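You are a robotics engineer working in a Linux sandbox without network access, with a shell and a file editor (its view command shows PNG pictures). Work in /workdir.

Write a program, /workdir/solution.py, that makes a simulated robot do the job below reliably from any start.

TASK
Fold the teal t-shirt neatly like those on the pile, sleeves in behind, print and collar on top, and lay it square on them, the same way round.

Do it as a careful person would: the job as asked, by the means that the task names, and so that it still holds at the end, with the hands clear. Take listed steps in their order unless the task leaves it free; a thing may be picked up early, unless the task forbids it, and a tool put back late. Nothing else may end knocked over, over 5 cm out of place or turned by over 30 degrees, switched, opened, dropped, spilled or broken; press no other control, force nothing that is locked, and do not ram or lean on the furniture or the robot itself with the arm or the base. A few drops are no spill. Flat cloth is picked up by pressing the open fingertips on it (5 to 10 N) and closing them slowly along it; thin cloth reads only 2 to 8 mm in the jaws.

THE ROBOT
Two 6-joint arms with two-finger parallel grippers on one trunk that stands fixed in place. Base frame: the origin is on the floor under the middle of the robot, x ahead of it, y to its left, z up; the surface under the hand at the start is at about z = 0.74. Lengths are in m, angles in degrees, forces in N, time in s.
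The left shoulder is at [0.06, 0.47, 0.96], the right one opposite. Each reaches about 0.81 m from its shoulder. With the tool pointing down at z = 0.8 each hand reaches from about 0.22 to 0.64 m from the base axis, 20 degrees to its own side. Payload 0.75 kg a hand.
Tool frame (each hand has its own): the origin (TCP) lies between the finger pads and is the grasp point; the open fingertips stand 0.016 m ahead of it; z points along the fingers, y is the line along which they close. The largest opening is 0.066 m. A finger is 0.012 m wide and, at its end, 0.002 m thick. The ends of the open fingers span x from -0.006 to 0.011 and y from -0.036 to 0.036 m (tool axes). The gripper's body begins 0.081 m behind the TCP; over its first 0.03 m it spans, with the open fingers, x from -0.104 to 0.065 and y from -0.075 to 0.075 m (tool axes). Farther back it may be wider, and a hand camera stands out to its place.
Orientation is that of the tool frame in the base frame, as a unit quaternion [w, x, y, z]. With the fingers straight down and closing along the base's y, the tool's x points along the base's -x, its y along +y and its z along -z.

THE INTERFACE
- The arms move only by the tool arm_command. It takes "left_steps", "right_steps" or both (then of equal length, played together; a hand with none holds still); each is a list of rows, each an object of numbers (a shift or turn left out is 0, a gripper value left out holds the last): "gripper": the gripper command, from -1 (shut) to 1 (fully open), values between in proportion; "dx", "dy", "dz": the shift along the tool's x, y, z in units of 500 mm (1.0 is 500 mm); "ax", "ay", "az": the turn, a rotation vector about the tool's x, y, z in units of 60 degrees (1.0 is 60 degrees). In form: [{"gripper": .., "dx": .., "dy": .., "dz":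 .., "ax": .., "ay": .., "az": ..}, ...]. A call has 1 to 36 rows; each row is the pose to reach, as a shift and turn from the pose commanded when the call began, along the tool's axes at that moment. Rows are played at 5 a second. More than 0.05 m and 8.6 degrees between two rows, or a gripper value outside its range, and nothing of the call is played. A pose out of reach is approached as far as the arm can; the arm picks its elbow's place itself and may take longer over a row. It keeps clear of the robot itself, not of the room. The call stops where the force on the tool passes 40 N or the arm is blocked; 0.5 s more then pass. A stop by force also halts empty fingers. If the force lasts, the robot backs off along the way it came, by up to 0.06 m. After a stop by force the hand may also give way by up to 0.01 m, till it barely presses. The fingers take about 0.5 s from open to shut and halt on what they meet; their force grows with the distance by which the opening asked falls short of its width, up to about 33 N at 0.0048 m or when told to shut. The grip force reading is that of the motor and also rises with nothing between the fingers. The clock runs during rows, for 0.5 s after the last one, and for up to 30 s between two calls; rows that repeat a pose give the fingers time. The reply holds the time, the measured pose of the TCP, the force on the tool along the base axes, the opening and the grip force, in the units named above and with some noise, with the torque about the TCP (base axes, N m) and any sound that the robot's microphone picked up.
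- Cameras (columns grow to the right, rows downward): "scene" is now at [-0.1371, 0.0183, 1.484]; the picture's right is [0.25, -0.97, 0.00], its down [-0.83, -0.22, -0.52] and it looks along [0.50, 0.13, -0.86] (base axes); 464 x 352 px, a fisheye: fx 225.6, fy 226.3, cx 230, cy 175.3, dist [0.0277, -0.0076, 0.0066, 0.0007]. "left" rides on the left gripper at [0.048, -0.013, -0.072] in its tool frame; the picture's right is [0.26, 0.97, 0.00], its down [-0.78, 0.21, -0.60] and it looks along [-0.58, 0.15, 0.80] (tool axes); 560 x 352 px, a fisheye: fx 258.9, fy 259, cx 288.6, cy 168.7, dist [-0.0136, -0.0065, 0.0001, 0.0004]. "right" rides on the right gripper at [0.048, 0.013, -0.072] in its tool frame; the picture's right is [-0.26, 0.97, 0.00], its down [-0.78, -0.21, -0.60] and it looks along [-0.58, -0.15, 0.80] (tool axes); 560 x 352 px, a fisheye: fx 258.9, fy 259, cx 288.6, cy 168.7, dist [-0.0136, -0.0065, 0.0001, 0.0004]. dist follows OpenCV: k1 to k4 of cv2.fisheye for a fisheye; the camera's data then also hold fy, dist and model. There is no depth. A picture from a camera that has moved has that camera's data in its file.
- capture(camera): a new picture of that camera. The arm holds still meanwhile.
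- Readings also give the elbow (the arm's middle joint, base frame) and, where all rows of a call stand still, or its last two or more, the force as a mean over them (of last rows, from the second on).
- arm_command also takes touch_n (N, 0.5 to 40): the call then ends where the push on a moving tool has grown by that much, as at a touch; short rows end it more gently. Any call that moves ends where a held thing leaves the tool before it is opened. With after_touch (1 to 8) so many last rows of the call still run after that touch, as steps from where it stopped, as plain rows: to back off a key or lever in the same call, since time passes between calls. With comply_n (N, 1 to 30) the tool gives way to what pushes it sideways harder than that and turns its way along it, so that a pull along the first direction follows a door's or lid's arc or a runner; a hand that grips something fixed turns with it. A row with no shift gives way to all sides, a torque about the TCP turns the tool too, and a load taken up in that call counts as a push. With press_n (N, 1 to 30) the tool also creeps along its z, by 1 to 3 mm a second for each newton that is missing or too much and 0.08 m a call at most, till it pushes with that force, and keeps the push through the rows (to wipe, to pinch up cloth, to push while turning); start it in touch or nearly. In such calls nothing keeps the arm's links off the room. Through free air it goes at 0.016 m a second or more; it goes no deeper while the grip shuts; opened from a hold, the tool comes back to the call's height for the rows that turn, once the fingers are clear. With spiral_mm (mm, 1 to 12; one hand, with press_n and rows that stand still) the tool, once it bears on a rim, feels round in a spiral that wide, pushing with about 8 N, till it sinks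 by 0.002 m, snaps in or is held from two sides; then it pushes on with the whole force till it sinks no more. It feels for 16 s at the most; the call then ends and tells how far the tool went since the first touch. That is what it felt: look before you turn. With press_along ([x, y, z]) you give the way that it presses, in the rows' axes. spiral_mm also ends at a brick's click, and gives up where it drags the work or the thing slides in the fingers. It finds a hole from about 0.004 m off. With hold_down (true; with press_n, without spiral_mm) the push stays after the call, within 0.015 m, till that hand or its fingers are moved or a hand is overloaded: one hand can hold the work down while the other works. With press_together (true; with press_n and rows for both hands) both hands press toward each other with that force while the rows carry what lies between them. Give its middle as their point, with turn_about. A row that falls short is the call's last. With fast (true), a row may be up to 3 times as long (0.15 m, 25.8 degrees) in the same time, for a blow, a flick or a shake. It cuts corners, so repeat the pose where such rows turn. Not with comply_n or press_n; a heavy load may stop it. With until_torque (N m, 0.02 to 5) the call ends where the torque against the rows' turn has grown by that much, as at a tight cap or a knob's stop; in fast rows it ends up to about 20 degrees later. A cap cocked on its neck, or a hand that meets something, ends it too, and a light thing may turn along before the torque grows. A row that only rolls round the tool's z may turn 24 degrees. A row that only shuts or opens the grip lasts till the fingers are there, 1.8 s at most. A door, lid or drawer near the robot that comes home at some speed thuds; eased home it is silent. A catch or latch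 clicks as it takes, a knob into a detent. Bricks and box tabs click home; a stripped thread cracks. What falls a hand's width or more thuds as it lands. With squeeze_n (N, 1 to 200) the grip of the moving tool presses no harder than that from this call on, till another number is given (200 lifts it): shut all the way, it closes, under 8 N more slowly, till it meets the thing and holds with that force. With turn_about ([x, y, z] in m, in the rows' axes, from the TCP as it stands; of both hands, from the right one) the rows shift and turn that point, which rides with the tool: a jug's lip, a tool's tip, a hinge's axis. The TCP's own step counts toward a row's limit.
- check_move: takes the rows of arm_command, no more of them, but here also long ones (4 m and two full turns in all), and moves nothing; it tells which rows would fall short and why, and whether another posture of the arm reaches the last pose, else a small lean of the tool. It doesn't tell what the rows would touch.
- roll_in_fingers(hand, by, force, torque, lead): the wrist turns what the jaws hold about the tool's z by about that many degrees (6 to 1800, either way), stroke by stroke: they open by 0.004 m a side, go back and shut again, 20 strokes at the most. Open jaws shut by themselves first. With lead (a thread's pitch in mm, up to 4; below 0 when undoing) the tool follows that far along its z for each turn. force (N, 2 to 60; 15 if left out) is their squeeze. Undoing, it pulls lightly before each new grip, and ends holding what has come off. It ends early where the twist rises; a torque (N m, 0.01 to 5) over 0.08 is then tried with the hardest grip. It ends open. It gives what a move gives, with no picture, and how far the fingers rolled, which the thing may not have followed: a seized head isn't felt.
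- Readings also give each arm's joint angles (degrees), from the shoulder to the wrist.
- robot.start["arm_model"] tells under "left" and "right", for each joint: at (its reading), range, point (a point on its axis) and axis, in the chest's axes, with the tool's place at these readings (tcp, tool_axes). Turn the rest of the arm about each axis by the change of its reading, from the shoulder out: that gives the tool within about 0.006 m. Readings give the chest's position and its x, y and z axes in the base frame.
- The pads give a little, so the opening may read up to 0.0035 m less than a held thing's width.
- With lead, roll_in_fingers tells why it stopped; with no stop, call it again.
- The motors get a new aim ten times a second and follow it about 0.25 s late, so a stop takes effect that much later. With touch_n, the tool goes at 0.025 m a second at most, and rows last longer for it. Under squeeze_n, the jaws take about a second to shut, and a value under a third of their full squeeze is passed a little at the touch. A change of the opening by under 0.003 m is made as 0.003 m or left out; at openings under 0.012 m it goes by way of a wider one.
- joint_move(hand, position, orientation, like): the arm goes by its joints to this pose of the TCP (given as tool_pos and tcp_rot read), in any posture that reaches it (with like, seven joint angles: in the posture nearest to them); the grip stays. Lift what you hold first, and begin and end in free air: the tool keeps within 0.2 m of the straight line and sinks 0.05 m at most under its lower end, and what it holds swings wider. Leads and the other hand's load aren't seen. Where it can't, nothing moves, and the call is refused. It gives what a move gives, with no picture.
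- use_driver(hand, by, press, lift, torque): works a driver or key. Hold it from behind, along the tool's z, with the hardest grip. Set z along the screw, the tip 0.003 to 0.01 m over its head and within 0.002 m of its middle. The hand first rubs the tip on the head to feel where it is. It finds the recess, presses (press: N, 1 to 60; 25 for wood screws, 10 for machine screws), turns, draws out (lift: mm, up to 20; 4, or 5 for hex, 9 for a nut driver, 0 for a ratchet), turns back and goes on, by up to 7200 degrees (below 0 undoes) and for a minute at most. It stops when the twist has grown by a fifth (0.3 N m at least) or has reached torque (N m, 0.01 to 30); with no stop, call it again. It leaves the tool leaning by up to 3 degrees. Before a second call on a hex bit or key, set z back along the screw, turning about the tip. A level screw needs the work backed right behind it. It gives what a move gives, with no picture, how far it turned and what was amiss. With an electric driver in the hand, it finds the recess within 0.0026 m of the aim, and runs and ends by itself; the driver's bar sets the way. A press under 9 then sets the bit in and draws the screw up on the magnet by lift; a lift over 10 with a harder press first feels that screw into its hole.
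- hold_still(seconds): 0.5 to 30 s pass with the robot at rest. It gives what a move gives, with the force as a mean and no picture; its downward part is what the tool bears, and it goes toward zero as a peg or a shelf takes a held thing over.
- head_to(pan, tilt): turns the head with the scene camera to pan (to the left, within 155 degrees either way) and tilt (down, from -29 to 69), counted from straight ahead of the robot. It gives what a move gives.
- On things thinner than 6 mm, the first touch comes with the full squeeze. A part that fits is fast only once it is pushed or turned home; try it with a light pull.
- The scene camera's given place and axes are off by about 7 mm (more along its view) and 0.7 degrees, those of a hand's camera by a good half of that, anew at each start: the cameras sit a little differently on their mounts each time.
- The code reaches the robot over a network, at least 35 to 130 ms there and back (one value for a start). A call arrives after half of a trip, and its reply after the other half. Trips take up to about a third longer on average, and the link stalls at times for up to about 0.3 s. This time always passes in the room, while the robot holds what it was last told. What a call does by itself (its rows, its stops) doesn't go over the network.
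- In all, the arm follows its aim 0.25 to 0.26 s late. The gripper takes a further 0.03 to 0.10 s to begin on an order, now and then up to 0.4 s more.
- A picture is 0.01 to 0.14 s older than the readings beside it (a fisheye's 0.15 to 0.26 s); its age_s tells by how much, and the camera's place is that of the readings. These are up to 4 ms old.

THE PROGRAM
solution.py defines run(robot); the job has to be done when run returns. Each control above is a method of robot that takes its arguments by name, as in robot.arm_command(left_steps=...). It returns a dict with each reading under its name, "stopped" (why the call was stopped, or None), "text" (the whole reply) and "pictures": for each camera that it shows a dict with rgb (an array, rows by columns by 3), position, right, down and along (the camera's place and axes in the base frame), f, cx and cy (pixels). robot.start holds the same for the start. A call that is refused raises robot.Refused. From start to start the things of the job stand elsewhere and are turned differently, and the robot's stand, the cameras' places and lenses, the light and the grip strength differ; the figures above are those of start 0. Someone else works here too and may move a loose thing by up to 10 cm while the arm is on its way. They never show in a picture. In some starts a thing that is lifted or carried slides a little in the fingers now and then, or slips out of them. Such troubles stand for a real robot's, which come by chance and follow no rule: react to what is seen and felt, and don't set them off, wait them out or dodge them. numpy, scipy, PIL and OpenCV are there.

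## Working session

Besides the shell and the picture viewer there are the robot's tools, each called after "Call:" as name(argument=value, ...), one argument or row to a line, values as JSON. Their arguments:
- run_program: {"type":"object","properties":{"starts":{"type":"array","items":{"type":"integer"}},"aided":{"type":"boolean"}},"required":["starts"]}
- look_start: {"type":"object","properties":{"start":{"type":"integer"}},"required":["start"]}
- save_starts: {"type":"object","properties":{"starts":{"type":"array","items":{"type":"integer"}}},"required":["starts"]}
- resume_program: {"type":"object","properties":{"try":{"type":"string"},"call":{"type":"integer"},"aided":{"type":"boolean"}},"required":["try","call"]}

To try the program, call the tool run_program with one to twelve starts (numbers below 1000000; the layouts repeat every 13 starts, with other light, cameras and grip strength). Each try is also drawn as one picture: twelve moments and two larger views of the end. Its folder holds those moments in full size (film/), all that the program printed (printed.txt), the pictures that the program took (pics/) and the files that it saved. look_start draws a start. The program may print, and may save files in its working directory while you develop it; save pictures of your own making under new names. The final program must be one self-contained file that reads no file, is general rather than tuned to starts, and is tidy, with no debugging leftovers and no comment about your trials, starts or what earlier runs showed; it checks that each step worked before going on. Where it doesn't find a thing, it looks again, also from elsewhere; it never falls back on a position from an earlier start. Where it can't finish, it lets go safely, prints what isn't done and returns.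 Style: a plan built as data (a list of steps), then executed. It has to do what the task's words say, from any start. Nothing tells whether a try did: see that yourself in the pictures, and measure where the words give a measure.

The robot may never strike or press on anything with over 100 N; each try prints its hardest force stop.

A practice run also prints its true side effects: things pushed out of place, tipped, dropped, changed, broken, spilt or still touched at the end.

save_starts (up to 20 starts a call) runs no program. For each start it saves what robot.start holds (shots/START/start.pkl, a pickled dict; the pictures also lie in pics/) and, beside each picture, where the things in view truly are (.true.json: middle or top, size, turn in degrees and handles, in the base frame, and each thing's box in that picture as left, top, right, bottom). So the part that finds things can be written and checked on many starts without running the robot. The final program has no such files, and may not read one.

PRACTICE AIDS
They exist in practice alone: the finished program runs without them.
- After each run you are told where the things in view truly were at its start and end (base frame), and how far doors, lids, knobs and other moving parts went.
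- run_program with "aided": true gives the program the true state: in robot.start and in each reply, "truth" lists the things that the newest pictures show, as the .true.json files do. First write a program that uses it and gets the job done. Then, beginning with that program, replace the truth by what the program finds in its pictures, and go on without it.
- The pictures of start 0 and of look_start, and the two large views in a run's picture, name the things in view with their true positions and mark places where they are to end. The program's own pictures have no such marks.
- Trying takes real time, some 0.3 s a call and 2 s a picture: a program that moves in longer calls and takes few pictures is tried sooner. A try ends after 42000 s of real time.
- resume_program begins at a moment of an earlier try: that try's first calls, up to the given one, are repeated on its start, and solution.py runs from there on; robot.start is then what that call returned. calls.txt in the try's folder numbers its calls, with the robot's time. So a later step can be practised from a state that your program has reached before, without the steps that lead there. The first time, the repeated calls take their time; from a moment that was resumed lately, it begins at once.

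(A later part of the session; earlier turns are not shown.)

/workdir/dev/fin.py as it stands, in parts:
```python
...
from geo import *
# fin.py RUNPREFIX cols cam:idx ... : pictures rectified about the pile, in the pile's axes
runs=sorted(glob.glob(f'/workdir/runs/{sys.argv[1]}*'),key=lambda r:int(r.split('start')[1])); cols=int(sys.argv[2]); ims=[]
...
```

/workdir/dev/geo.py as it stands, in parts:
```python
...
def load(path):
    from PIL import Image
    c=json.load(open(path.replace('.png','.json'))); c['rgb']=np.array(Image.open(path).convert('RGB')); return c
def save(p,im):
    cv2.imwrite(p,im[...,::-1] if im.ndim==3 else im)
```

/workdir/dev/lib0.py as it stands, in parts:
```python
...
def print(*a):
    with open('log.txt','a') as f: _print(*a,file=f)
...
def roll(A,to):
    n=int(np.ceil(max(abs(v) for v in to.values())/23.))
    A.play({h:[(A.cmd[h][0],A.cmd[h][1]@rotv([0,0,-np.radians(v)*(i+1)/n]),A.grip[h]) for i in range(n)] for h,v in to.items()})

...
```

View /workdir/dev/t.png

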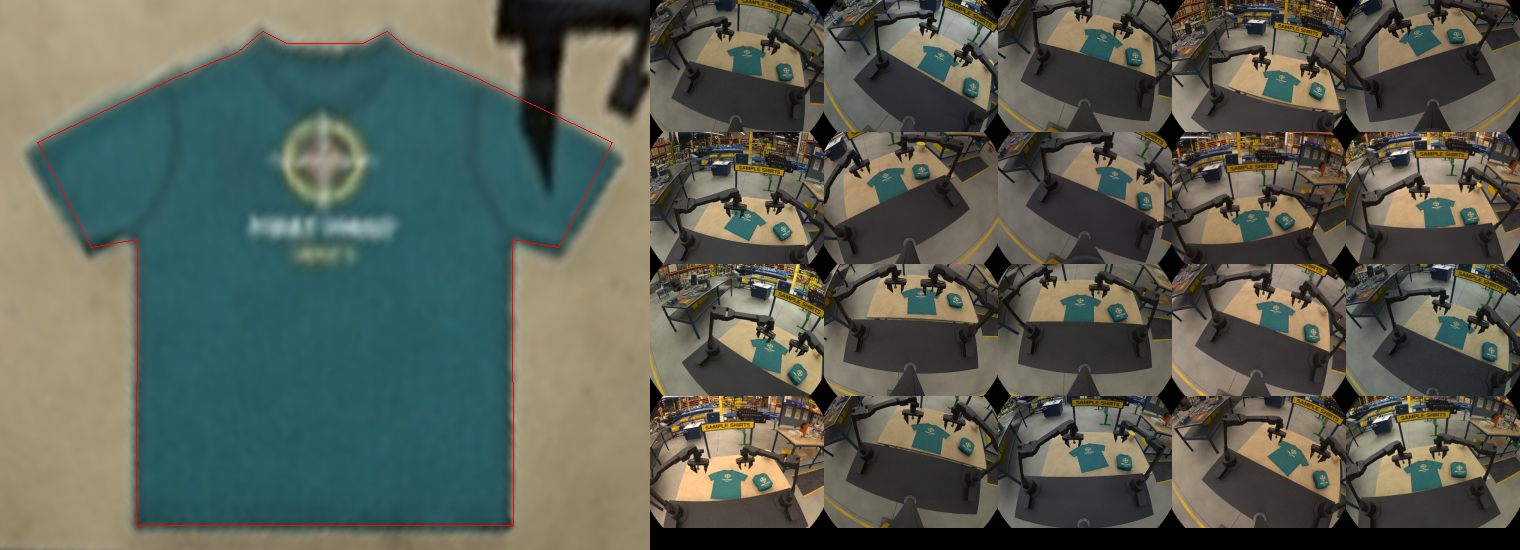

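```bash
cd /workdir/dev; cat > p0_head.py <<'E'
"""Fold a flat t-shirt, sleeves behind and print on top, and lay it on the pile.

The shirt is slid to where both hands reach it, each side and then the lower half is folded
under, and the packet is drawn by one corner up on to the pile, which is then squared.
Shirt coordinates: u runs from the hem to the collar, v to the left of that; metres, degrees.
"""
from dataclasses import dataclass, replace

import cv2
import numpy as np
from scipy.ndimage import binary_fill_holes
from scipy.optimize import least_squares
from scipy.spatial.transform import Rotation

TABLE_Z = 0.742
PILE_HEIGHT = 0.059
SHIRT_LENGTH = 0.385
SHIRT_LEFT_HALF = [(0.0, 0.151), (0.228, 0.151), (0.220, 0.188), (0.304, 0.233),
                   (0.360, 0.120), (0.379, 0.070), (0.393, 0.050), (0.385, 0.030)]
SHOULDER_U = 0.37


class Trouble(Exception):
    """A step did not go as planned."""


def heading(degrees):
    """Horizontal unit vector."""
    return np.array([np.cos(np.radians(degrees)), np.sin(np.radians(degrees))])


def bearing(vector):
    return np.degrees(np.arctan2(vector[1], vector[0]))


def wrap(degrees):
    return (degrees + 180) % 360 - 180


def turn(vector):
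    """Rotation matrix of a rotation vector in degrees."""
    return Rotation.from_rotvec(vector, degrees=True).as_matrix()


def turn_vector(matrix):
    return Rotation.from_matrix(matrix).as_rotvec(degrees=True)

E
cat > p1_vision.py <<'E'

# ---------------------------------------------------------------- shapes

def clip_polygon(points, inside):
    """The part of a polygon where the linear function inside is positive."""
    kept = []
    for a, b in zip(points, np.roll(points, -1, axis=0)):
        fa, fb = inside(a), inside(b)
        if fa >= 0:
            kept.append(a)
        if fa * fb < 0:
            kept.append(a + (b - a) * fa / (fa - fb))
    return np.array(kept)


def distance_to_outline(points, polygon):
    sides = np.roll(polygon, -1, axis=0) - polygon
    offsets = points[:, None] - polygon
    along = np.clip((offsets * sides).sum(2) / ((sides ** 2).sum(1) + 1e-12), 0, 1)
    return np.linalg.norm(offsets - along[..., None] * sides, axis=2).min(1)


@dataclass(frozen=True)
class Shirt:
    """A shirt on the table: its place, its folds (none by default) and its rim's heights."""
    x: float = 0.0
    y: float = 0.0
    yaw: float = 0.0
    left: float = 0.3
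    right: float = 0.3
    left_flare: float = 0.0
    right_flare: float = 0.0
    length: float = SHIRT_LENGTH
    heights: tuple = (0.002,)

    @property
    def centre(self):
        return np.array([self.x, self.y])

    @property
    def up(self):
        return heading(self.yaw)

    @property
    def across(self):
        return heading(self.yaw + 90)

    @property
    def bottom(self):
        return SHIRT_LENGTH - self.length

    def at(self, u, v):
        return self.centre + self.up * (u - SHIRT_LENGTH + self.length / 2) + self.across * v

    def side(self, sign, u):
        """v of the left (sign 1) or right (sign -1) fold at u."""
        width, flare = (self.left, self.left_flare) if sign > 0 else (self.right, self.right_flare)
        return sign * (width + flare * (u - SHIRT_LENGTH + self.length / 2))

    def moved(self, centre, yaw):
        return replace(self, x=centre[0], y=centre[1], yaw=yaw)

    def outline(self):
        points = np.array(SHIRT_LEFT_HALF + [(u, -v) for u, v in SHIRT_LEFT_HALF[::-1]])
        points[points[:, 0] == 0, 0] = min(self.bottom, 0)
        points = clip_polygon(points, lambda p: self.side(1, p[0]) - p[1])
        points = clip_polygon(points, lambda p: p[1] - self.side(-1, p[0]))
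        points = clip_polygon(points, lambda p: p[0] - self.bottom)
        return np.array([self.at(u, v) for u, v in points])


FLAT = Shirt()
PILE = Shirt(left=0.09, right=0.09, length=0.19, heights=(0.012, PILE_HEIGHT - 0.008))


# ---------------------------------------------------------------- seeing

MAP_ORIGIN = np.array([0.20, -0.74])
MAP_SIZE = (370, 620)
MAP_STEP = 0.002


class Camera:
    """The fisheye of one picture, with a correction (shift, turn) of its given pose."""

    def __init__(self, picture, correction):
        self.picture = picture
        self.position = np.array(picture["position"]) + correction[:3]
        axes = np.array([picture[name] for name in ("right", "down", "along")])
        self.axes = axes @ turn(correction[3:]).T

    def project(self, points):
        x, y, z = np.moveaxis((points - self.position) @ self.axes.T, -1, 0)
        radius = np.hypot(x, y) + 1e-12
        angle = np.arctan2(radius, z)
        pic = self.picture
        scale = angle * np.polyval([*pic["dist"][::-1], 1], angle ** 2) / radius
        return np.stack([pic["cx"] + pic["f"] * scale * x, pic["cy"] + pic["fy"] * scale * y], -1)

    def sample(self, points):
        pixels = self.project(points).astype(np.float32)
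        return cv2.remap(np.float32(self.picture["rgb"]), pixels, None, cv2.INTER_CUBIC)


def disc(radius):
    size = 2 * round(radius / MAP_STEP) + 1
    return cv2.getStructuringElement(cv2.MORPH_ELLIPSE, (size, size))


def grown(mask, radius):
    """A mask of the map grown by radius, or shrunk if that is negative."""
    operation = cv2.dilate if radius > 0 else cv2.erode
    return operation(np.uint8(mask), disc(abs(radius))) > 0


def map_points(mask):
    return MAP_ORIGIN + np.argwhere(mask)[:, ::-1] * MAP_STEP


class View:
    """A picture redrawn as a map of the table: where there is cloth, print and bare table."""

    def __init__(self, camera):
        self.camera = camera
        x, y = np.meshgrid(*(MAP_ORIGIN[i] + MAP_STEP * np.arange(MAP_SIZE[i]) for i in (0, 1)))
        rgb = camera.sample(np.dstack([x, y, np.full_like(x, TABLE_Z)]))
        red, green, blue = np.moveaxis(rgb, -1, 0)
        tealish = (green > 1.4 * red + 8) & (abs(blue - green) < 0.3 * green)
        woody = (red > 1.1 * blue) & (green > np.percentile(green, 45))
        if min(tealish.sum(), woody.sum()) < 1000:
            raise Trouble("no teal cloth is in view")
        colours = np.array([np.median(rgb[tealish], axis=0), np.median(rgb[woody], axis=0)])
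        teal, wood = np.moveaxis(rgb @ np.linalg.pinv(colours), -1, 0)
        plain = (teal > wood) & ((teal > 0.45) | (teal > np.maximum(3 * wood, 0.2)))
        plain = grown(grown(plain, -0.002), 0.002)
        self.cloth = binary_fill_holes(plain)
        self.ink = np.clip(wood - 0.12, 0, 1) * grown(self.cloth, -0.008)
        self.bare = (wood > np.maximum(teal, 0.4)) & ~self.cloth
        rim = self.cloth & grown(~self.cloth, 0.002)
        self.rim = map_points(rim & grown(self.bare, 0.004))

    def on_map(self, points, height):
        """Where points at a height over the table appear on the map."""
        eye = self.camera.position
        return eye[:2] + (points - eye[:2]) * (eye[2] - TABLE_Z) / (eye[2] - TABLE_Z - height)

    def silhouette(self, shirt):
        outline = shirt.outline()
        levels = [self.on_map(outline, height) for height in shirt.heights]
        if len(levels) == 1:
            return levels[0]
        return cv2.convexHull(np.float32(np.vstack(levels)))[:, 0].astype(float)

    def mask(self, shirt):
        corners = np.int32((self.silhouette(shirt) - MAP_ORIGIN) / MAP_STEP * 16)
        return cv2.fillPoly(np.zeros(MAP_SIZE[::-1], np.uint8), [corners], 1, shift=4) > 0

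    def search(self, shirt, yaws, hidden):
        """The place and yaw at which the shape best covers cloth and leaves the table bare."""
        def coarse(image):
            return cv2.resize(np.float32(image), None, fx=0.25, fy=0.25, interpolation=cv2.INTER_AREA)

        evidence = coarse((np.float32(self.cloth) - self.bare) * ~hidden)
        middle = np.array(MAP_SIZE) // 8
        start = MAP_ORIGIN + middle * 4 * MAP_STEP
        found = []
        for yaw in yaws:
            inside = self.mask(shirt.moved(start, yaw))
            pattern = coarse(2.0 * inside - grown(inside, 0.03))
            score = cv2.filter2D(evidence, -1, pattern, anchor=tuple(middle.tolist()),
                                 borderType=cv2.BORDER_CONSTANT)
            _, best, _, place = cv2.minMaxLoc(score)
            found.append((best, shirt.moved(MAP_ORIGIN + np.array(place) * 4 * MAP_STEP, yaw)))
        return max(found, key=lambda item: item[0])[1]

    def refine(self, shirt, free, hidden):
        """Fit the shape to the cloth's rim. Each entry of free names fields that vary together."""
        groups = [("x",), ("y",), ("yaw",), *free]
        spread = np.array([0.05, 0.05, 20] + [0.2 if "flare" in g[0] else 0.03 for g in free])

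        def varied(changes):
            values = {name: getattr(shirt, name) + change
                      for group, change in zip(groups, changes * spread) for name in group}
            return replace(shirt, **values)

        cells = np.int32(np.round((self.rim - MAP_ORIGIN) / MAP_STEP))
        rim = self.rim[~hidden[cells[:, 1], cells[:, 0]]]
        changes = np.zeros(len(groups))
        for reach, softness in ((0.035, 0.008), (0.015, 0.003)):
            near = rim[distance_to_outline(rim, self.silhouette(varied(changes))) < reach][::2]
            changes = least_squares(
                lambda c: np.append(distance_to_outline(near, self.silhouette(varied(c))), 0.005 * c),
                changes, loss="cauchy", f_scale=softness, xtol=1e-3, max_nfev=25).x
        return varied(changes)

    def misfit(self, shirt, hidden):
        """Share of the shape that is seen as cloth, and the area (m2) lacking or sticking out."""
        inside = self.mask(shirt)
        lacking = grown(inside, -0.012) & self.bare
        beyond = grown(inside, 0.06) & ~grown(inside, 0.014) & self.cloth & ~hidden
        seen = (inside & self.cloth).sum() / max(inside.sum(), 1)
        return seen, (lacking.sum() + beyond.sum()) * MAP_STEP ** 2

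    def print_centre(self, shirt, height):
        """The middle of the print on a shirt whose top lies at that height, or None."""
        weights = self.ink * self.mask(shirt)
        if weights.sum() < 30:
            return None
        point = np.average(map_points(weights > 0), axis=0, weights=weights[weights > 0])
        eye = self.camera.position
        return eye[:2] + (point - eye[:2]) * (eye[2] - TABLE_Z - height) / (eye[2] - TABLE_Z)

E
cat > tv1.py <<'E'
import sys,json,time,glob
from geo import load,save
exec(open('p0_head.py').read()+open('p1_vision.py').read())
def draw(V,shapes,fn=None):
    x,y=np.meshgrid(*(MAP_ORIGIN[i]+MAP_STEP*np.arange(MAP_SIZE[i]) for i in (0,1)))
    im=np.clip(V.camera.sample(np.dstack([x,y,np.full_like(x,TABLE_Z)])),0,255).astype(np.uint8).copy()
    for p in np.int32(np.round((V.rim-MAP_ORIGIN)/MAP_STEP)): im[p[1],p[0]]=(255,255,0)
    for s in shapes: cv2.polylines(im,[np.int32((V.silhouette(s)-MAP_ORIGIN)/MAP_STEP*16)],True,(255,0,0),1,shift=4)
    return np.ascontiguousarray(im.transpose(1,0,2)[::-1,::-1])
NONE=np.zeros(MAP_SIZE[::-1],bool)
if __name__=='__main__':
  ims=[]
  for k in range(20):
    t0=time.process_time()
    pic=load(f'/workdir/shots/{k}/pics/000_scene.png'); T=json.load(open(f'/workdir/shots/{k}/pics/000_scene.true.json'))['things']
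    V=View(Camera(pic,np.zeros(6))); t1=time.process_time()
    s=V.search(FLAT,range(-180,180,12),NONE); t2=time.process_time(); s=V.refine(s,[],NONE); t3=time.process_time()
    hid=grown(V.mask(s),0.01)
    p=V.refine(V.search(PILE,range(-45,46,9),hid),[],hid)
    c=np.array(T[0]['own_corners'])[:,:2]; hem=(c[0]+c[1])/2; nk=np.array(T[0]['neck'][:2]); e=s.centre-(hem+nk)/2
    tp=[q for q in T if q['name'].startswith('folded') and q['centre'][2]>0.78]
    msg=f"{k} e={np.round(e*1000)} dyaw={s.yaw-bearing(nk-hem):.1f} fit={np.round(V.misfit(s,V.mask(p)),4)}"
    if tp:
        tp=tp[0]; A=np.array([heading(tp['yaw']+90),heading(tp['yaw']+180)]); pr=V.print_centre(p,PILE_HEIGHT)
        msg+=f" pile d={np.round(A@(p.centre-e-tp['centre'][:2])*1000)} dyaw={p.yaw-tp['yaw']-90:.1f} print={np.round(A@(pr-p.centre)*1000) if pr is not None else None} {np.round(V.misfit(p,hid),4)}"
    print(msg, np.round([t1-t0,t2-t1,t3-t2],2) if k<2 else '')
    ims.append(draw(V,[s,p])[60:,50:570])
  save('t.png',np.vstack([np.hstack(ims[i:i+3]) for i in (3,9)]))
E
python3 tv1.py
```

```text
0 e=[-4. 11.] dyaw=-0.4 fit=[0.9435 0.    ] pile d=[-5. -6.] dyaw=-3.0 print=[-7. 11.] [0.7951 0.0029] [0.09 0.22 0.04]
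1 e=[-8.  5.] dyaw=-0.4 fit=[0.9824 0.    ] pile d=[-20.  -0.] dyaw=3.0 print=[-1. -2.] [8.655e-01 7.000e-04] [0.05 0.18 0.03]
2 e=[16.  4.] dyaw=1.0 fit=[0.9818 0.    ] pile d=[-22.  -6.] dyaw=-3.1 print=[1. 1.] [0.8682 0.0009] 
3 e=[1. 1.] dyaw=0.1 fit=[0.9938 0.    ] pile d=[-14.  -4.] dyaw=5.6 print=[ 1. -5.] [8.64e-01 7.00e-04] 
4 e=[-9. -7.] dyaw=1.0 fit=[0.9448 0.    ] pile d=[ -3. -11.] dyaw=3.0 print=[-7. 19.] [0.7858 0.0044] 
5 e=[-6. 21.] dyaw=-0.5 fit=[0.8995 0.    ] pile d=[-9. -4.] dyaw=6.0 print=[-4.  4.] [0.8388 0.0009] 
6 e=[5. 5.] dyaw=-0.8 fit=[0.9891 0.    ] pile d=[-19. -16.] dyaw=2.0 print=[-1.  9.] [0.8315 0.0021] 
7 e=[-7.  3.] dyaw=1.7 fit=[9.23e-01 8.00e-04] pile d=[-10.   3.] dyaw=-0.0 print=[-3.  6.] [0.8128 0.0017] 
8 e=[-4.  8.] dyaw=-0.2 fit=[0.9659 0.    ] pile d=[-17.  -4.] dyaw=-1.0 print=[-2.  7.] [0.8184 0.0019] 
9 e=[ 3. 10.] dyaw=-0.3 fit=[0.9895 0.    ] pile d=[-29. -17.] dyaw=5.0 print=[10. 11.] [0.8037 0.0028] 
10 e=[-10.   3.] dyaw=0.2 fit=[0.9616 0.    ] pile d=[-17. -14.] dyaw=-3.0 print=[ 1. 10.] [0.8228 0.0023] 
11 e=[14.  2.] dyaw=0.1 fit=[0.9293 0.0037] 
12 e=[-7. -6.] dyaw=0.4 fit=[0.9337 0.    ] pile d=[-12.  -3.] dyaw=0.0 print=[-1.  5.] [0.8448 0.0012] 
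13 e=[ 0. 17.] dyaw=-0.9 fit=[0.955 0.   ] pile d=[-17.  -1.] dyaw=-3.0 print=[-5.  3.] [0.8123 0.0013] 
14 e=[-2.  2.] dyaw=0.2 fit=[0.9707 0.    ] pile d=[-19. -11.] dyaw=3.0 print=[ 1. 10.] [0.8212 0.0024] 
15 e=[-7. -0.] dyaw=-0.2 fit=[0.9683 0.    ] pile d=[-18.  -7.] dyaw=-2.9 print=[2. 7.] [0.8189 0.002 ] 
16 e=[13. -5.] dyaw=0.1 fit=[0.9922 0.    ] pile d=[ -7. -32.] dyaw=-5.0 print=[-10.  20.] [0.8081 0.0052] 
17 e=[3. 4.] dyaw=0.1 fit=[0.977 0.   ] pile d=[-22. -18.] dyaw=-6.0 print=[ 3. 19.] [0.7811 0.0052] 
18 e=[11. -2.] dyaw=-0.2 fit=[0.9826 0.    ] pile d=[-22.  -7.] dyaw=6.0 print=[4. 5.] [0.8431 0.0015] 
19 e=[14.  1.] dyaw=0.1 fit=[0.9956 0.    ] pile d=[-25. -35.] dyaw=2.0 print=[-1. 23.] [0.7716 0.0061] 
```

View /workdir/dev/t.png

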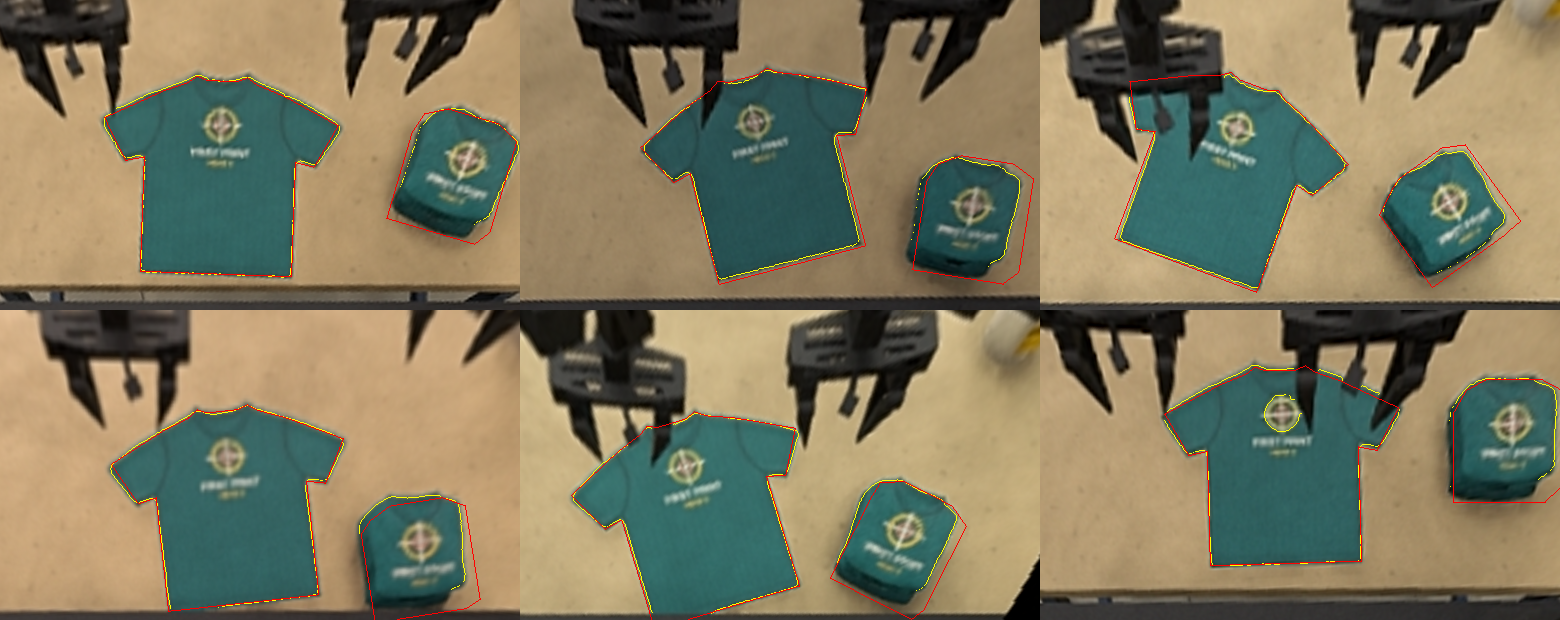

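```bash
cd /workdir/dev; python3 - <<'E'
s=open('p1_vision.py').read()
s=s.replace("""        return cv2.convexHull(np.float32(np.vstack(levels)))[:, 0].astype(float)""","""        points = np.vstack(levels)
        return points[cv2.convexHull(np.float32(points), returnPoints=False)[:, 0]]""")
s=s.replace("""        self.cloth = binary_fill_holes(plain)
        self.ink = np.clip(wood - 0.12, 0, 1) * grown(self.cloth, -0.008)
        self.bare = (wood > np.maximum(teal, 0.4)) & ~self.cloth
""","""        self.cloth = binary_fill_holes(plain)
        self.bare = large_parts((wood > np.maximum(teal, 0.4)) & ~self.cloth, 0.008)
        self.ink = np.clip(wood - 0.12, 0, 1) * ~grown(self.bare, 0.008)
""")
s=s.replace('''def map_points(mask):''','''def large_parts(mask, area):
    _, labels, stats, _ = cv2.connectedComponentsWithStats(np.uint8(mask))
    return mask & (stats[labels, cv2.CC_STAT_AREA] * MAP_STEP ** 2 > area)


def map_points(mask):''')
s=s.replace("heights=(0.012, PILE_HEIGHT - 0.008))","heights=(0.012, PILE_HEIGHT - 0.01))").replace("left=0.09, right=0.09, length=0.19","left=0.08, right=0.08, length=0.175")
open('p1_vision.py','w').write(s)
E
cat > tv2.py <<'E'
from tv1 import *
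import re
ims=[];D=[]
for r in sorted(glob.glob('/workdir/runs/00[78]_*')):
    k=int(r.split('start')[1]); T=json.load(open(f'/workdir/shots/{k}/pics/000_scene.true.json'))['things']
    pic=load(sorted(glob.glob(r+'/pics/*_scene.png'))[1]); V=View(Camera(pic,np.zeros(6)))
    s=V.refine(V.search(FLAT,range(-36,37,12),NONE),[],NONE)
    c=np.array(T[0]['own_corners'])[:,:2]; hem=(c[0]+c[1])/2; nk=np.array(T[0]['neck'][:2]); e=s.centre-(hem+nk)/2; dy=s.yaw-bearing(nk-hem)
    corr=np.r_[-e,0,0,0,0]; V=View(Camera(pic,corr)); s=s.moved(s.centre-e,s.yaw); hid=grown(V.mask(s),0.01)
    p=V.refine(V.search(PILE,range(-45,46,9),hid),[('left','right'),('length',)],hid)
    tp=[q for q in T if q['name'].startswith('folded') and q['centre'][2]>0.78][0]; A=np.array([heading(tp['yaw']+90),heading(tp['yaw']+180)]); pr=V.print_centre(p,PILE_HEIGHT)
    d=np.r_[e*1000,dy,A@(p.centre-tp['centre'][:2])*1000,p.yaw-tp['yaw']-90,A@(pr-tp['centre'][:2])*1000,p.left*2000,p.length*1000,1000*A[:,:]@(V.print_centre(s,0.002)-s.centre)*0+1000*np.array([s.up,s.across])@(V.print_centre(s,0.002)-s.at(0,0))]; D.append(d)
    if '008' in r: print(k,tp['yaw']+90,np.round(d).astype(int))
    cx,cy=int((MAP_ORIGIN[0]+0.74-p.x-0.04)/MAP_STEP),int((MAP_ORIGIN[1]+1.24-p.y+0.02)/MAP_STEP)
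    im=cv2.copyMakeBorder(draw(V,[p]),80,80,80,80,0); ims.append(cv2.resize(im[cx:cx+160,cy:cy+160],None,fx=1.5,fy=1.5))
print(np.round(np.mean(D,0),1),np.round(np.std(D,0),1))
save('t.png',np.vstack([np.hstack(ims[i:i+6]) for i in (12,18)]))
E
python3 tv2.py
```

```text
0 12.0 [  4   5   0   4   4  -1 -14   5 164 152 263   5]
1 6.0 [  1  12  -1  -3  -1  -1 -23  -2 172 152 278  -3]
10 -24.0 [  0  10  -1 -13  -3   0 -21  -6 170 176 269   6]
12 18.0 [ -5  -7   0   1   5  -1 -15   3 171 155 236   2]
2 11.0 [ 15   1   1  -1  -5   0 -19  -5 171 156 273  -3]
3 -22.0 [  7   5   1  -4  -8   0 -14  -9 170 175 278  -1]
4 -12.0 [  3  -3   0  -3  -1  -1 -15  -2 169 167 285  19]
5 30.0 [ -1  19   0   0   4   0 -15   4 167 158 279  16]
6 -20.0 [ -2   7   0   3  -5   1 -19  -7 170 146 277  -1]
7 18.0 [ -3  -1   1   0  12   0 -14  11 166 154 268   4]
8 19.0 [ -9   9  -1  -2   1  -1 -18   0 168 154 273   0]
9 4.0 [  6  10   0  -1  -5   0 -20  -6 169 154 277   1]
[ 1.500e+00  5.500e+00 -1.000e-01 -2.400e+00  1.000e-01 -3.000e-01
 -1.730e+01 -1.100e+00  1.690e+02  1.600e+02  2.711e+02  3.800e+00] [ 6.1  6.9  0.6  4.8  5.3  0.6  3.1  5.6  2.  10.3 12.1  6.6]
```

View /workdir/dev/t.png

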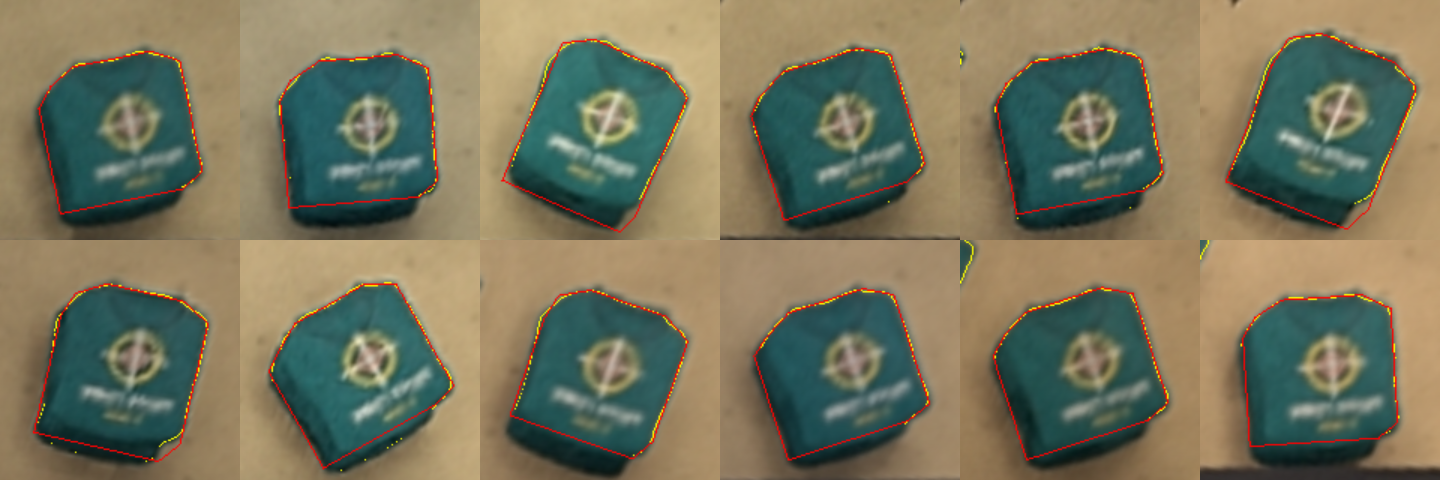

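```bash
cd /workdir/dev; sed -i 's/left=0.08, right=0.08, length=0.175/left=0.085, right=0.085, length=0.18/' p1_vision.py
cat > p2_motion.py <<'E'

# ---------------------------------------------------------------- moving

HANDS = ("left", "right")
SHOULDERS = {"left": np.array([0.06, 0.47, 0.96]), "right": np.array([0.06, -0.47, 0.96])}
UPPER_ARM, FOREARM, WRIST_TO_TIP = 0.306, 0.300, 0.216
UPPER_ARM_LOWEST = np.radians(81)
FINGERS_DOWN = np.diag([-1.0, 1.0, -1.0])
TCP_TO_TIP = np.array([0.0025, 0.0, 0.016])
WIDE = 0.066


@dataclass(frozen=True)
class Pose:
    """The fingertips' middle, its height over the table, and the hand's yaw, lean and opening.

    At yaw 0 the fingers close along y and the hand's camera is on the robot's side.
    The lean is a horizontal vector: its length in degrees, the way in which the fingers point.
    """
    place: np.ndarray
    height: float
    yaw: float
    lean: np.ndarray = (0.0, 0.0)
    opening: float = 0.04

    @property
    def axes(self):
        return turn([self.lean[1], -self.lean[0], 0]) @ turn([0, 0, self.yaw]) @ FINGERS_DOWN

    @property
    def tip(self):
        return np.append(self.place, TABLE_Z + self.height)

    @property
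    def tcp(self):
        return self.tip - self.axes @ TCP_TO_TIP

    def but(self, shift=(0, 0), tilt=(0, 0), **changes):
        """A copy that is shifted, leant further, or has other fields."""
        moved = replace(self, place=np.add(self.place, shift), lean=np.add(self.lean, tilt))
        return replace(moved, **changes)

    def toward(self, other, share):
        return Pose(*(np.add(mine, share * np.subtract(theirs, mine))
                      for mine, theirs in zip(vars(self).values(), vars(other).values())))


def wrist(pose):
    return pose.tip - WRIST_TO_TIP * pose.axes[:, 2]


def reach_to_spare(hand, pose):
    """How much farther from its shoulder the wrist could go, horizontally."""
    x, y, z = wrist(pose) - SHOULDERS[hand]
    elbow_z = UPPER_ARM * np.cos(UPPER_ARM_LOWEST)
    if z > 2 * elbow_z:
        farthest = np.sqrt((UPPER_ARM + FOREARM - 0.002) ** 2 - z ** 2)
    else:
        farthest = UPPER_ARM * np.sin(UPPER_ARM_LOWEST) + np.sqrt(FOREARM ** 2 - (z - elbow_z) ** 2)
    return farthest - np.hypot(x, y)


def within_reach(hand, pose, level=False, spare=0.01):
    """The pose, leant as little as its reach needs; with level, both tips stay equally high."""
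    away = heading(bearing(wrist(pose) - SHOULDERS[hand]))
    if level:
        away = heading(pose.yaw) * np.sign(heading(pose.yaw) @ away)
    for degrees in range(0, 45, 2):
        leant = pose.but(tilt=away * degrees)
        if reach_to_spare(hand, leant) >= spare:
            return leant
    raise Trouble(f"a place is out of the {hand} hand's reach")


class Arms:
    """Moves the hands through poses and keeps track of what they were last told."""

    def __init__(self, robot):
        self.robot = robot
        self.reply = robot.start
        self.aim = {hand: self.measured(hand, near_yaw=0) for hand in HANDS}

    def measured(self, hand, near_yaw=None):
        w, x, y, z = self.reply[f"{hand}_tcp_rot"]
        axes = Rotation.from_quat([x, y, z, w]).as_matrix()
        tip = np.array(self.reply[f"{hand}_tool_pos"]) + axes @ TCP_TO_TIP
        lean = heading(bearing(axes[:, 2])) * np.degrees(np.arccos(min(-axes[2, 2], 1)))
        yaw = bearing(-(turn([-lean[1], lean[0], 0]) @ axes)[:, 0])
        near_yaw = self.aim[hand].yaw if near_yaw is None else near_yaw
        return Pose(tip[:2], tip[2] - TABLE_Z, near_yaw + wrap(yaw - near_yaw), lean,
                    self.reply[f"{hand}_width"])

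    def move(self, *stages, step=0.04):
        """Go through the stages, each a dict of poses by hand, by at most step metres a row."""
        last = {hand: self.aim[hand] for hand in stages[0]}
        rows = []
        for stage in stages:
            stage = {hand: within_reach(hand, pose, spare=0.006) for hand, pose in stage.items()}
            count = 1
            for hand, pose in stage.items():
                angle = np.hypot(pose.yaw - last[hand].yaw, np.linalg.norm(pose.lean - last[hand].lean))
                count = max(count, np.linalg.norm(pose.tip - last[hand].tip) / step, angle / 7.5)
            count = int(np.ceil(count))
            rows += [{hand: last[hand].toward(pose, (i + 1) / count) for hand, pose in stage.items()}
                     for i in range(count)]
            last = stage
        for first in range(0, len(rows), 36):
            self.play(rows[first:first + 36])

    def play(self, rows):
        steps = {f"{hand}_steps": [self.row(hand, row[hand]) for row in rows] for hand in rows[0]}
        self.reply = self.robot.arm_command(**steps)
        self.aim.update(rows[-1])
        short = [f"{key}: {value}" for key, value in self.reply.items() if "out of reach" in key]
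        if self.reply["stopped"] or short:
            for hand in rows[0]:
                self.aim[hand] = self.measured(hand)
            raise Trouble(self.reply["stopped"] or short[0])

    def row(self, hand, pose):
        axes = self.aim[hand].axes
        shift = axes.T @ (pose.tcp - self.aim[hand].tcp) / 0.5
        rotation = turn_vector(axes.T @ pose.axes) / 60
        gripper = np.clip(2 * pose.opening / WIDE - 1, -1, 1)
        return dict(zip(("dx", "dy", "dz", "ax", "ay", "az", "gripper"),
                        map(float, [*shift, *rotation, gripper])))

    def holds(self, hand):
        return self.reply[f"{hand}_width"] > 0.0012


def each(poses, **changes):
    """The same change to the pose of every hand."""
    return {hand: pose.but(**changes) for hand, pose in poses.items()}

E
cat > p3_steps.py <<'E'

# ---------------------------------------------------------------- the job

STRIP_HALF_WIDTH = 0.088
FOLD_BULGE = 0.012
HALF_FOLD_U = 0.183
HALF = dict(rise=0.14, flip=0.14, ahead=0.08, descent=0.07, v=0.063)
DRAG = dict(height=0.10, opening=0.06, inside=0.015, overshoot=0.02, push_height=0.015, push=0.0)
NOTHING = np.zeros(MAP_SIZE[::-1], bool)
RESTING = {"left": Pose(np.array([0.34, 0.29]), 0.15, 0), "right": Pose(np.array([0.40, -0.22]), 0.17, 0)}


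class Job:
    """What is known of the shirt and the pile, and the actions that change it."""

    def __init__(self, robot):
        self.robot = robot
        self.arms = Arms(robot)
        self.correction = np.zeros(6)
        self.view = self.shirt = self.pile = None
        self.free = []

    def look(self):
        picture = self.robot.capture(camera="scene")["pictures"]["scene"]
        self.view = View(Camera(picture, self.correction))
        return self.view

    def find_shirt(self, yaws=None):
        view = self.look()
        hidden = grown(view.mask(self.pile), 0.016) if self.pile else NOTHING
        yaws = self.shirt.yaw + np.arange(-24, 25, 8) if yaws is None else yaws
        self.shirt = view.refine(view.search(self.shirt, yaws, hidden), self.free, hidden)
        note("shirt", self.shirt, view.misfit(self.shirt, hidden))

    def find_pile(self):
        hidden = grown(self.view.mask(self.shirt), 0.01)
        self.pile = self.view.refine(self.view.search(PILE, range(-54, 55, 9), hidden), [], hidden)
        note("pile", self.pile, self.view.misfit(self.pile, hidden))

    def survey(self):
        self.robot.head_to(pan=-10, tilt=52)
        self.shirt = FLAT
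        self.find_shirt(range(-180, 180, 12))
        self.calibrate()
        self.find_pile()

    def press(self, poses, depth):
        """Set the open fingertips on the cloth; returns the poses, corrected for the joints' lag."""
        arms = self.arms
        poses = {hand: within_reach(hand, pose, level=True, spare=0.015) for hand, pose in poses.items()}
        arms.move(each(poses, height=0.07), {h: p.but(height=p.height + 0.015) for h, p in poses.items()})
        poses = {hand: pose.but(shift=np.clip(pose.place - arms.measured(hand).place, -0.008, 0.008))
                 for hand, pose in poses.items()}
        arms.move(poses, {h: p.but(height=p.height - depth) for h, p in poses.items()}, step=0.02)
        return {hand: arms.aim[hand] for hand in poses}

    def pinch(self, poses):
        for attempt in range(3):
            pressed = self.press(poses, 0.009 + 0.002 * attempt)
            self.arms.move(each(pressed, opening=0))
            if all(map(self.arms.holds, poses)):
                return {hand: pressed[hand].but(place=pose.place, opening=0) for hand, pose in poses.items()}
            self.arms.move(pressed, each(pressed, height=0.04))
        raise Trouble("the fingers do not catch the cloth")

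    def slide(self, centre, yaw, holds, bulge=(0, 0), opening=0.04, via=None):
        """Press on the shirt at holds (u, v, the hand's yaw on it) and slide it over the table."""
        start = self.shirt
        thickness = 0.003 if start.length < 0.3 else 0.0

        def on(shirt, spread):
            poses = {}
            for hand, (u, v, hand_yaw) in holds.items():
                place = shirt.centre + (shirt.at(u, v) - shirt.centre) * (1 + spread)
                pose = Pose(place, thickness, shirt.yaw + hand_yaw, opening=opening)
                poses[hand] = within_reach(hand, pose, level=True, spare=0.015)
            return poses

        self.press(on(start, 0), 0.007)
        stages = []
        count = max(abs(yaw - start.yaw) / 14, np.linalg.norm(centre - start.centre) / 0.07, 1)
        for share in np.linspace(0, 1, int(np.ceil(count)) + 1)[1:]:
            place = start.centre + (centre - start.centre) * share + np.sin(np.pi * share) * np.array(bulge)
            shirt = start.moved(place, start.yaw + (yaw - start.yaw) * share)
            stages.append(each(on(shirt, 0.03 + 0.03 * share), height=thickness - 0.005))
        self.arms.move(*stages)
        self.arms.move(each(stages[-1], height=0.06), step=0.03)
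        self.shirt = shirt

    def turn_shirt(self):
        self.slide(np.array([0.46, 0.02]), 93, {"left": (0.26, 0.125, 0), "right": (0.10, -0.09, 0)}, (0.02, 0.04))
        self.arms.move({"left": RESTING["left"].but(yaw=0), "right": RESTING["right"].but(yaw=90)})
        self.find_shirt()

    def fold_side(self, sign, collar_v, hem_v, drag, end_lean):
        """Lift a fold line, so that the side hangs from it, and lay it down with the side beneath."""
        shirt, arms = self.shirt, self.arms
        out = shirt.across * sign
        grips = {"left": Pose(shirt.at(0.335, collar_v), 0, shirt.yaw - 180),
                 "right": Pose(shirt.at(0.035, hem_v), 0, shirt.yaw)}
        arms.move({"left": arms.aim["left"].but(yaw=shirt.yaw - 180)})
        held = self.pinch(grips)
        held = {"left": held["left"].but(shift=shirt.up * 0.002), "right": held["right"].but(shift=-shirt.up * 0.002)}

        def at(outward, height, lean, opening=0):
            return each(held, shift=out * outward, height=height, tilt=-out * lean, opening=opening)

        arms.move(at(-0.01, 0.03, 0), at(-0.14, 0.167, 25), step=0.03)
        arms.move(at((drag - 0.14) / 2, 0.096, 25), at(drag, 0.008, end_lean), step=0.025)
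        arms.move(at(drag, 0.008, end_lean, 0.018), at(drag + 0.01, 0.05, end_lean, 0.018),
                  {hand: RESTING[hand].but(yaw=pose.yaw) for hand, pose in held.items()})

    def fold_left(self):
        v = STRIP_HALF_WIDTH - FOLD_BULGE
        self.fold_side(1, v, v - 0.004, 0.06, 20)
        self.shirt = replace(self.shirt, left=STRIP_HALF_WIDTH, heights=(0.005,))
        self.free = [("left",), ("left_flare",)]
        self.find_shirt()

    def fold_right(self):
        v = STRIP_HALF_WIDTH - FOLD_BULGE + 0.003
        self.fold_side(-1, -v, -v + 0.004, 0.04, 0)
        self.shirt = replace(self.shirt, left=STRIP_HALF_WIDTH, right=STRIP_HALF_WIDTH, left_flare=0, heights=(0.008,))
        self.free = [("left", "right"), ("left_flare", "right_flare")]
        self.find_shirt()

    def turn_strip(self):
        self.arms.move({"left": self.arms.aim["left"].but(yaw=0), "right": self.arms.aim["right"].but(yaw=180)})
        self.slide(np.array([0.52, 0.015]), -2, {"left": (0.27, 0.045, -90), "right": (0.05, -0.045, 90)}, (0, 0.02))
        self.arms.move({"left": Pose(np.array([0.46, 0.2]), 0.12, -90, (0, -25)),
                        "right": Pose(np.array([0.46, -0.18]), 0.12, 90, (0, 25))})
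        self.find_shirt()

    def fold_half(self):
        shirt, arms = self.shirt, self.arms
        grips = {hand: Pose(shirt.at(HALF_FOLD_U, sign * HALF["v"]), 0.003, shirt.yaw - 90 * sign, -35 * sign * shirt.across)
                 for hand, sign in zip(HANDS, (1, -1))}
        held = self.pinch(grips)
        held = {hand: held[hand].but(shift=shirt.across * 0.003 * sign) for hand, sign in zip(HANDS, (1, -1))}
        end = (0.262 - min(pose.place[0] for pose in held.values())) / shirt.up[0]

        def at(along, height, opening=0):
            return each(held, shift=shirt.up * along, height=height, opening=opening)

        arms.move(at(0, 0.03), at(HALF["ahead"], HALF["rise"] + 0.01), step=0.03)
        arms.move(at(end + HALF["descent"], HALF["flip"]), at(end + 0.015, 0.05), at(end, 0.014), step=0.025)
        arms.move(at(end, 0.014, 0.024), at(end, 0.07, 0.024),
                  {hand: RESTING[hand].but(yaw=pose.yaw) for hand, pose in held.items()})
        self.shirt = replace(shirt, length=0.20, left_flare=0, right_flare=0, heights=(0.012,))
        self.free = [("left", "right"), ("length",)]
        self.find_shirt()

    def bring_to_pile(self):
        pile, shirt = self.pile, self.shirt
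        goal = pile.centre + pile.up * 0.24 + pile.across * 0.2
        bulge = pile.across * 0.04 if pile.yaw < 0 else (0, 0)
        self.slide(goal, pile.yaw + 0.1 * (pile.yaw - shirt.yaw), {"right": (SHIRT_LENGTH - shirt.length / 2, 0, 90)}, bulge, WIDE)
        self.arms.move({"right": Pose(pile.centre + pile.up * 0.22 - pile.across * 0.06, 0.16, pile.yaw - 48)})
        self.find_shirt()
        self.find_pile()

    def drag_on_pile(self):
        pile, shirt, arms = self.pile, self.shirt, self.arms
        corner = shirt.at(shirt.bottom, -shirt.right)
        inward = heading(bearing(shirt.centre - corner))
        grip = Pose(corner + inward * DRAG["inside"], 0.003, bearing(inward) - 90, opening=DRAG["opening"])
        held = self.pinch({"right": grip})["right"]
        back = heading(bearing(inward) + pile.yaw - shirt.yaw)
        goal = pile.centre + pile.up * 0.0124 - back * (np.linalg.norm(shirt.centre - corner) - 0.012 + DRAG["overshoot"])
        end = Pose(goal, PILE_HEIGHT + 0.016, bearing(back) - 90, opening=0)
        high = DRAG["height"]
        arms.move({"right": held.but(height=0.04)}, {"right": held.but(height=high)}, step=0.02)
        arms.move({"right": end.but(shift=back * 0.07, height=high)}, step=0.02)
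        peek(self)
        arms.move({"right": end}, step=0.02)
        peek(self)
        arms.move({"right": end.but(opening=0.03)}, {"right": end.but(opening=0.03, height=0.15)})

    def square_pile(self):
        pile, arms = self.pile, self.arms
        inward = heading(pile.yaw + 45)
        corner = pile.centre + pile.up * (0.0124 - 0.095) - pile.across * 0.088
        home = Pose(corner + inward * (0.0245 + DRAG["push"]), DRAG["push_height"], pile.yaw + 45, opening=WIDE)
        start = home.but(shift=-inward * 0.045)
        arms.move({"right": start.but(height=0.15)}, {"right": start})
        arms.move({"right": home}, {"right": home}, step=0.01)
        arms.move({"right": home.but(shift=-inward * 0.025)}, {"right": home.but(shift=-inward * 0.025, height=0.15)}, step=0.03)

E
cat > w9.py <<'E'

import json,traceback
def note(*a):
    with open('log.txt','a') as f:
        print(*[(f"xy=({x.x:.3f},{x.y:.3f}) yaw={x.yaw:.1f} l={x.left:.3f} r={x.right:.3f} fl={x.left_flare:.3f} fr={x.right_flare:.3f} len={x.length:.3f}" if isinstance(x,Shirt) else np.round(x,4) if isinstance(x,(tuple,np.ndarray)) else x) for x in a],file=f)
class Spy:
    def __init__(s,r): s.r=r; s.start=r.start; s.Refused=r.Refused; s.truth=[]; s.n=0
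    def __getattr__(s,k): return getattr(s.r,k)
    def capture(s,camera):
        o=s.r.capture(camera=camera); s.truth=o.get('truth',[])
        with open('caps.jsonl','a') as f: print(json.dumps(dict(cam=camera,truth=s.truth,**{k:v for k,v in o.items() if k.endswith(('tool_pos','tcp_rot','width','time_s'))})),file=f)
        for t in s.truth:
            if t['name']=='teal t-shirt' and camera=='scene': note('TRUTH',t['own_corners'],t['neck'],'top',t['top_z'])
        note('TOP',*[(*t['centre'],t['yaw']+90) for t in sorted(s.truth,key=lambda t:-t['centre'][2]) if t['name'].startswith('folded')])
        return o
_play=Arms.play
def play(s,rows):
    try: _play(s,rows)
    finally:
        note(f" t={s.reply['time_s']:.1f}",*[f"{h[0]} aim={np.round(rows[-1][h].place,3)} h={rows[-1][h].height:.3f} err={np.round((s.measured(h).tip-rows[-1][h].tip)*1000).astype(int)} Fz={s.reply[h+'_contact_force'][2]} w={s.reply[h+'_width']}" for h in rows[0]])
Arms.play=play
def peek(job): job.robot.capture(camera='scene')
def overview(job,yaw):
    p=Pose(np.zeros(2),0,yaw,heading(yaw+180)*16,WIDE); cam=p.tcp+p.axes@np.array([0.048,0.013,-0.072])
    job.arms.move({'right':p.but(shift=job.pile.centre-cam[:2],height=0.82+0.42-cam[2])},step=0.045)
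    job.robot.capture(camera='right'); peek(job)
def true_pile(job):
    p=[x for x in job.robot.truth if x['name'].startswith('folded') and x['centre'][2]>0.78]
    if p: note('PILE',*p[0]['centre'][:2],p[0]['yaw']+90)
def calibrate(job):
    T=[t for t in job.robot.truth if t['name']=='teal t-shirt'][0]; c=np.array(T['own_corners'])[:,:2]
    e=job.shirt.centre-((c[0]+c[1])/2+T['neck'][:2])/2; job.correction[:2]-=e; note('offset',e)
    true_pile(job); job.find_shirt(); view=job.view
    for a,b in (((0.44,0.2),(0.44,-0.12)),((0.33,0.12),(0.56,-0.26))):
        P={h:Pose(np.array(p),0.02,bearing(np.array(p)-[-0.137,0.018]),opening=WIDE) for h,p in zip(HANDS,(a,b))}
        job.arms.move(each(P,height=0.09),P); peek(job); job.arms.move(each(P,height=0.09))
    job.view=view
Job.calibrate=calibrate
def run(robot):
    job=Job(Spy(robot))
    T=[t for t in robot.start['truth'] if t['name']=='teal t-shirt'][0]
    LAY=[(0.423,0.035),(0.453,0.061),(0.423,0.016),(0.474,-0.041),(0.495,-0.087),(0.484,0.015),(0.426,-0.061),(0.441,-0.047),(0.433,-0.077),(0.433,-0.076),(0.428,0.04),(0.502,-0.089),(0.401,0.07)]
    k=int(np.argmin([np.hypot(T['centre'][0]-a,T['centre'][1]-b) for a,b in LAY]))
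    HV=[(0.14,0.14,0.08,0.07,0.063),(0.15,0.15,0.08,0.09,0.063),(0.16,0.16,0.08,0.11,0.063),(0.12,0.16,0.05,0.09,0.063)]
    DV=[(0.10,0.06,0.015,0.02,0.015,0.0),(0.12,0.06,0.015,0.02,0.028,0.004),(0.14,0.06,0.015,0.01,0.047,0.0)]
    HALF.update(zip(HALF,HV[k%4])); DRAG.update(zip(DRAG,DV[k%3])); note('variant',k,HALF,DRAG)
    try:
        for f in (job.survey,job.turn_shirt,job.fold_left,job.fold_right,job.turn_strip,job.fold_half,job.bring_to_pile,job.drag_on_pile,lambda:overview(job,job.pile.yaw),job.square_pile,lambda:overview(job,job.pile.yaw)):
            note('==',f.__name__); f()
    except (Trouble,robot.Refused) as e: print('ABORT',f.__name__,str(e)[-110:]); note(traceback.format_exc())
E
cat > mock2.py <<'E'
import sys,pickle,json,os,numpy as np
from scipy.spatial.transform import Rotation as Rot
L={}; exec(open('/workdir/dev/lib0.py').read(),L)
G={'__name__':'__main__'}; exec(compile(open('/workdir/solution.py').read(),'sol','exec'),G)
if not os.environ.get('V'): G['note']=lambda *a:None
class Mock:
    class Refused(Exception): pass
    def __init__(s,k):
        s.k=k; s.start=pickle.load(open(f'/workdir/shots/{k}/start.pkl','rb')); s.tr=json.load(open(f'/workdir/shots/{k}/pics/000_scene.true.json'))['things']; s.start['truth']=s.tr
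        s.st=dict(s.start); s.st['stopped']=None; s.n=0; s.t=0; s.q={}
        s.c={h:(np.array(s.st[h+'_tool_pos']),L['quat_R'](s.st[h+'_tcp_rot'])) for h in ('left','right')}
    def head_to(s,**k): return s.st
    def capture(s,**k): return dict(s.st,truth=s.tr)
    def arm_command(s,**kw):
        s.n+=1; s.t+=0.6+0.2*max(len(v) for k,v in kw.items() if k.endswith('steps'))
        for h in ('left','right'):
            if h+'_steps' not in kw: continue
            p0,R0=s.c[h]; pp,Rp=p0,R0; msg=None
            for i,r in enumerate(kw[h+'_steps']):
                p=p0+R0@np.array([r['dx'],r['dy'],r['dz']])*0.5; R=R0@Rot.from_rotvec(np.array([r['ax'],r['ay'],r['az']])*np.radians(60)).as_matrix()
                dv=np.degrees(Rot.from_matrix(Rp.T@R).as_rotvec()); dp=np.linalg.norm(p-pp)
                if dp>0.05 or np.linalg.norm(dv)>8.6: msg=('step',dp,dv)
                q=L['ik'](h,p,R)
                if q is None: msg=('far',np.round(p,3))
                elif (q<L['LO']+2).any() or (q>L['HI']-2).any() or (h in s.q and abs(q-s.q[h]).max()>45): msg=('limit',np.round(p,3),np.round(q))
                if q is not None: s.q[h]=q
                pp,Rp=p,R
            if msg:
                f=sys._getframe(); ls=[]
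                while f:
                    if f.f_code.co_filename=='sol' and f.f_code.co_name not in('play','move','run'): ls.append(f'{f.f_code.co_name}:{f.f_lineno}')
                    f=f.f_back
                print(s.k,h,msg,ls)
            s.c[h]=(p,R); s.st[h+'_tool_pos']=list(p); s.st[h+'_tcp_rot']=list(np.roll(Rot.from_matrix(R).as_quat(),1)); s.st[h+'_width']=max(0.004,(r['gripper']+1)*0.033)
        return dict(s.st)
J=G['Job']; fs=J.find_shirt; fp=J.find_pile
def find_shirt(j,yaws=None):
    if yaws is not None: return fs(j,yaws)
    s=j.shirt
    if s.length<0.3 and not getattr(j,'_h',0): j._h=1; j.shirt=s.moved((0.355,s.y),s.yaw)
    elif s.left<0.2 and s.right>0.2: j.shirt=s.moved((0.405,s.y),91)
    elif s.length>0.3 and s.right<0.2 and s.yaw>45: j.shirt=s.moved((0.44,s.y),91)
J.find_shirt=find_shirt; J.find_pile=lambda j: j.pile or fp(j)
os.chdir('/tmp')
for k in map(int,sys.argv[1:]):
    m=Mock(k); G['run'](m); print(k,'time',round(m.t),end='; ')
E
cat p0_head.py p1_vision.py p2_motion.py p3_steps.py w9.py > ../solution.py; python3 mock2.py 0 1 2 3 4 5 6 7 8 9 10 11 12 2>&1 | cut -c1-220
```

```text
ABORT turn_strip a place is out of the left hand's reach
0 time 50; ABORT turn_strip a place is out of the left hand's reach
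1 time 51; ABORT turn_strip a place is out of the left hand's reach
2 time 51; ABORT turn_strip a place is out of the left hand's reach
3 time 51; ABORT turn_strip a place is out of the left hand's reach
4 time 51; ABORT turn_strip a place is out of the left hand's reach
5 time 52; ABORT turn_strip a place is out of the left hand's reach
6 time 51; ABORT turn_strip a place is out of the left hand's reach
7 time 51; ABORT turn_strip a place is out of the left hand's reach
8 time 51; ABORT turn_strip a place is out of the left hand's reach
9 time 51; ABORT turn_strip a place is out of the left hand's reach
10 time 51; ABORT turn_strip a place is out of the left hand's reach
11 time 52; ABORT turn_strip a place is out of the left hand's reach
12 time 51; 
```

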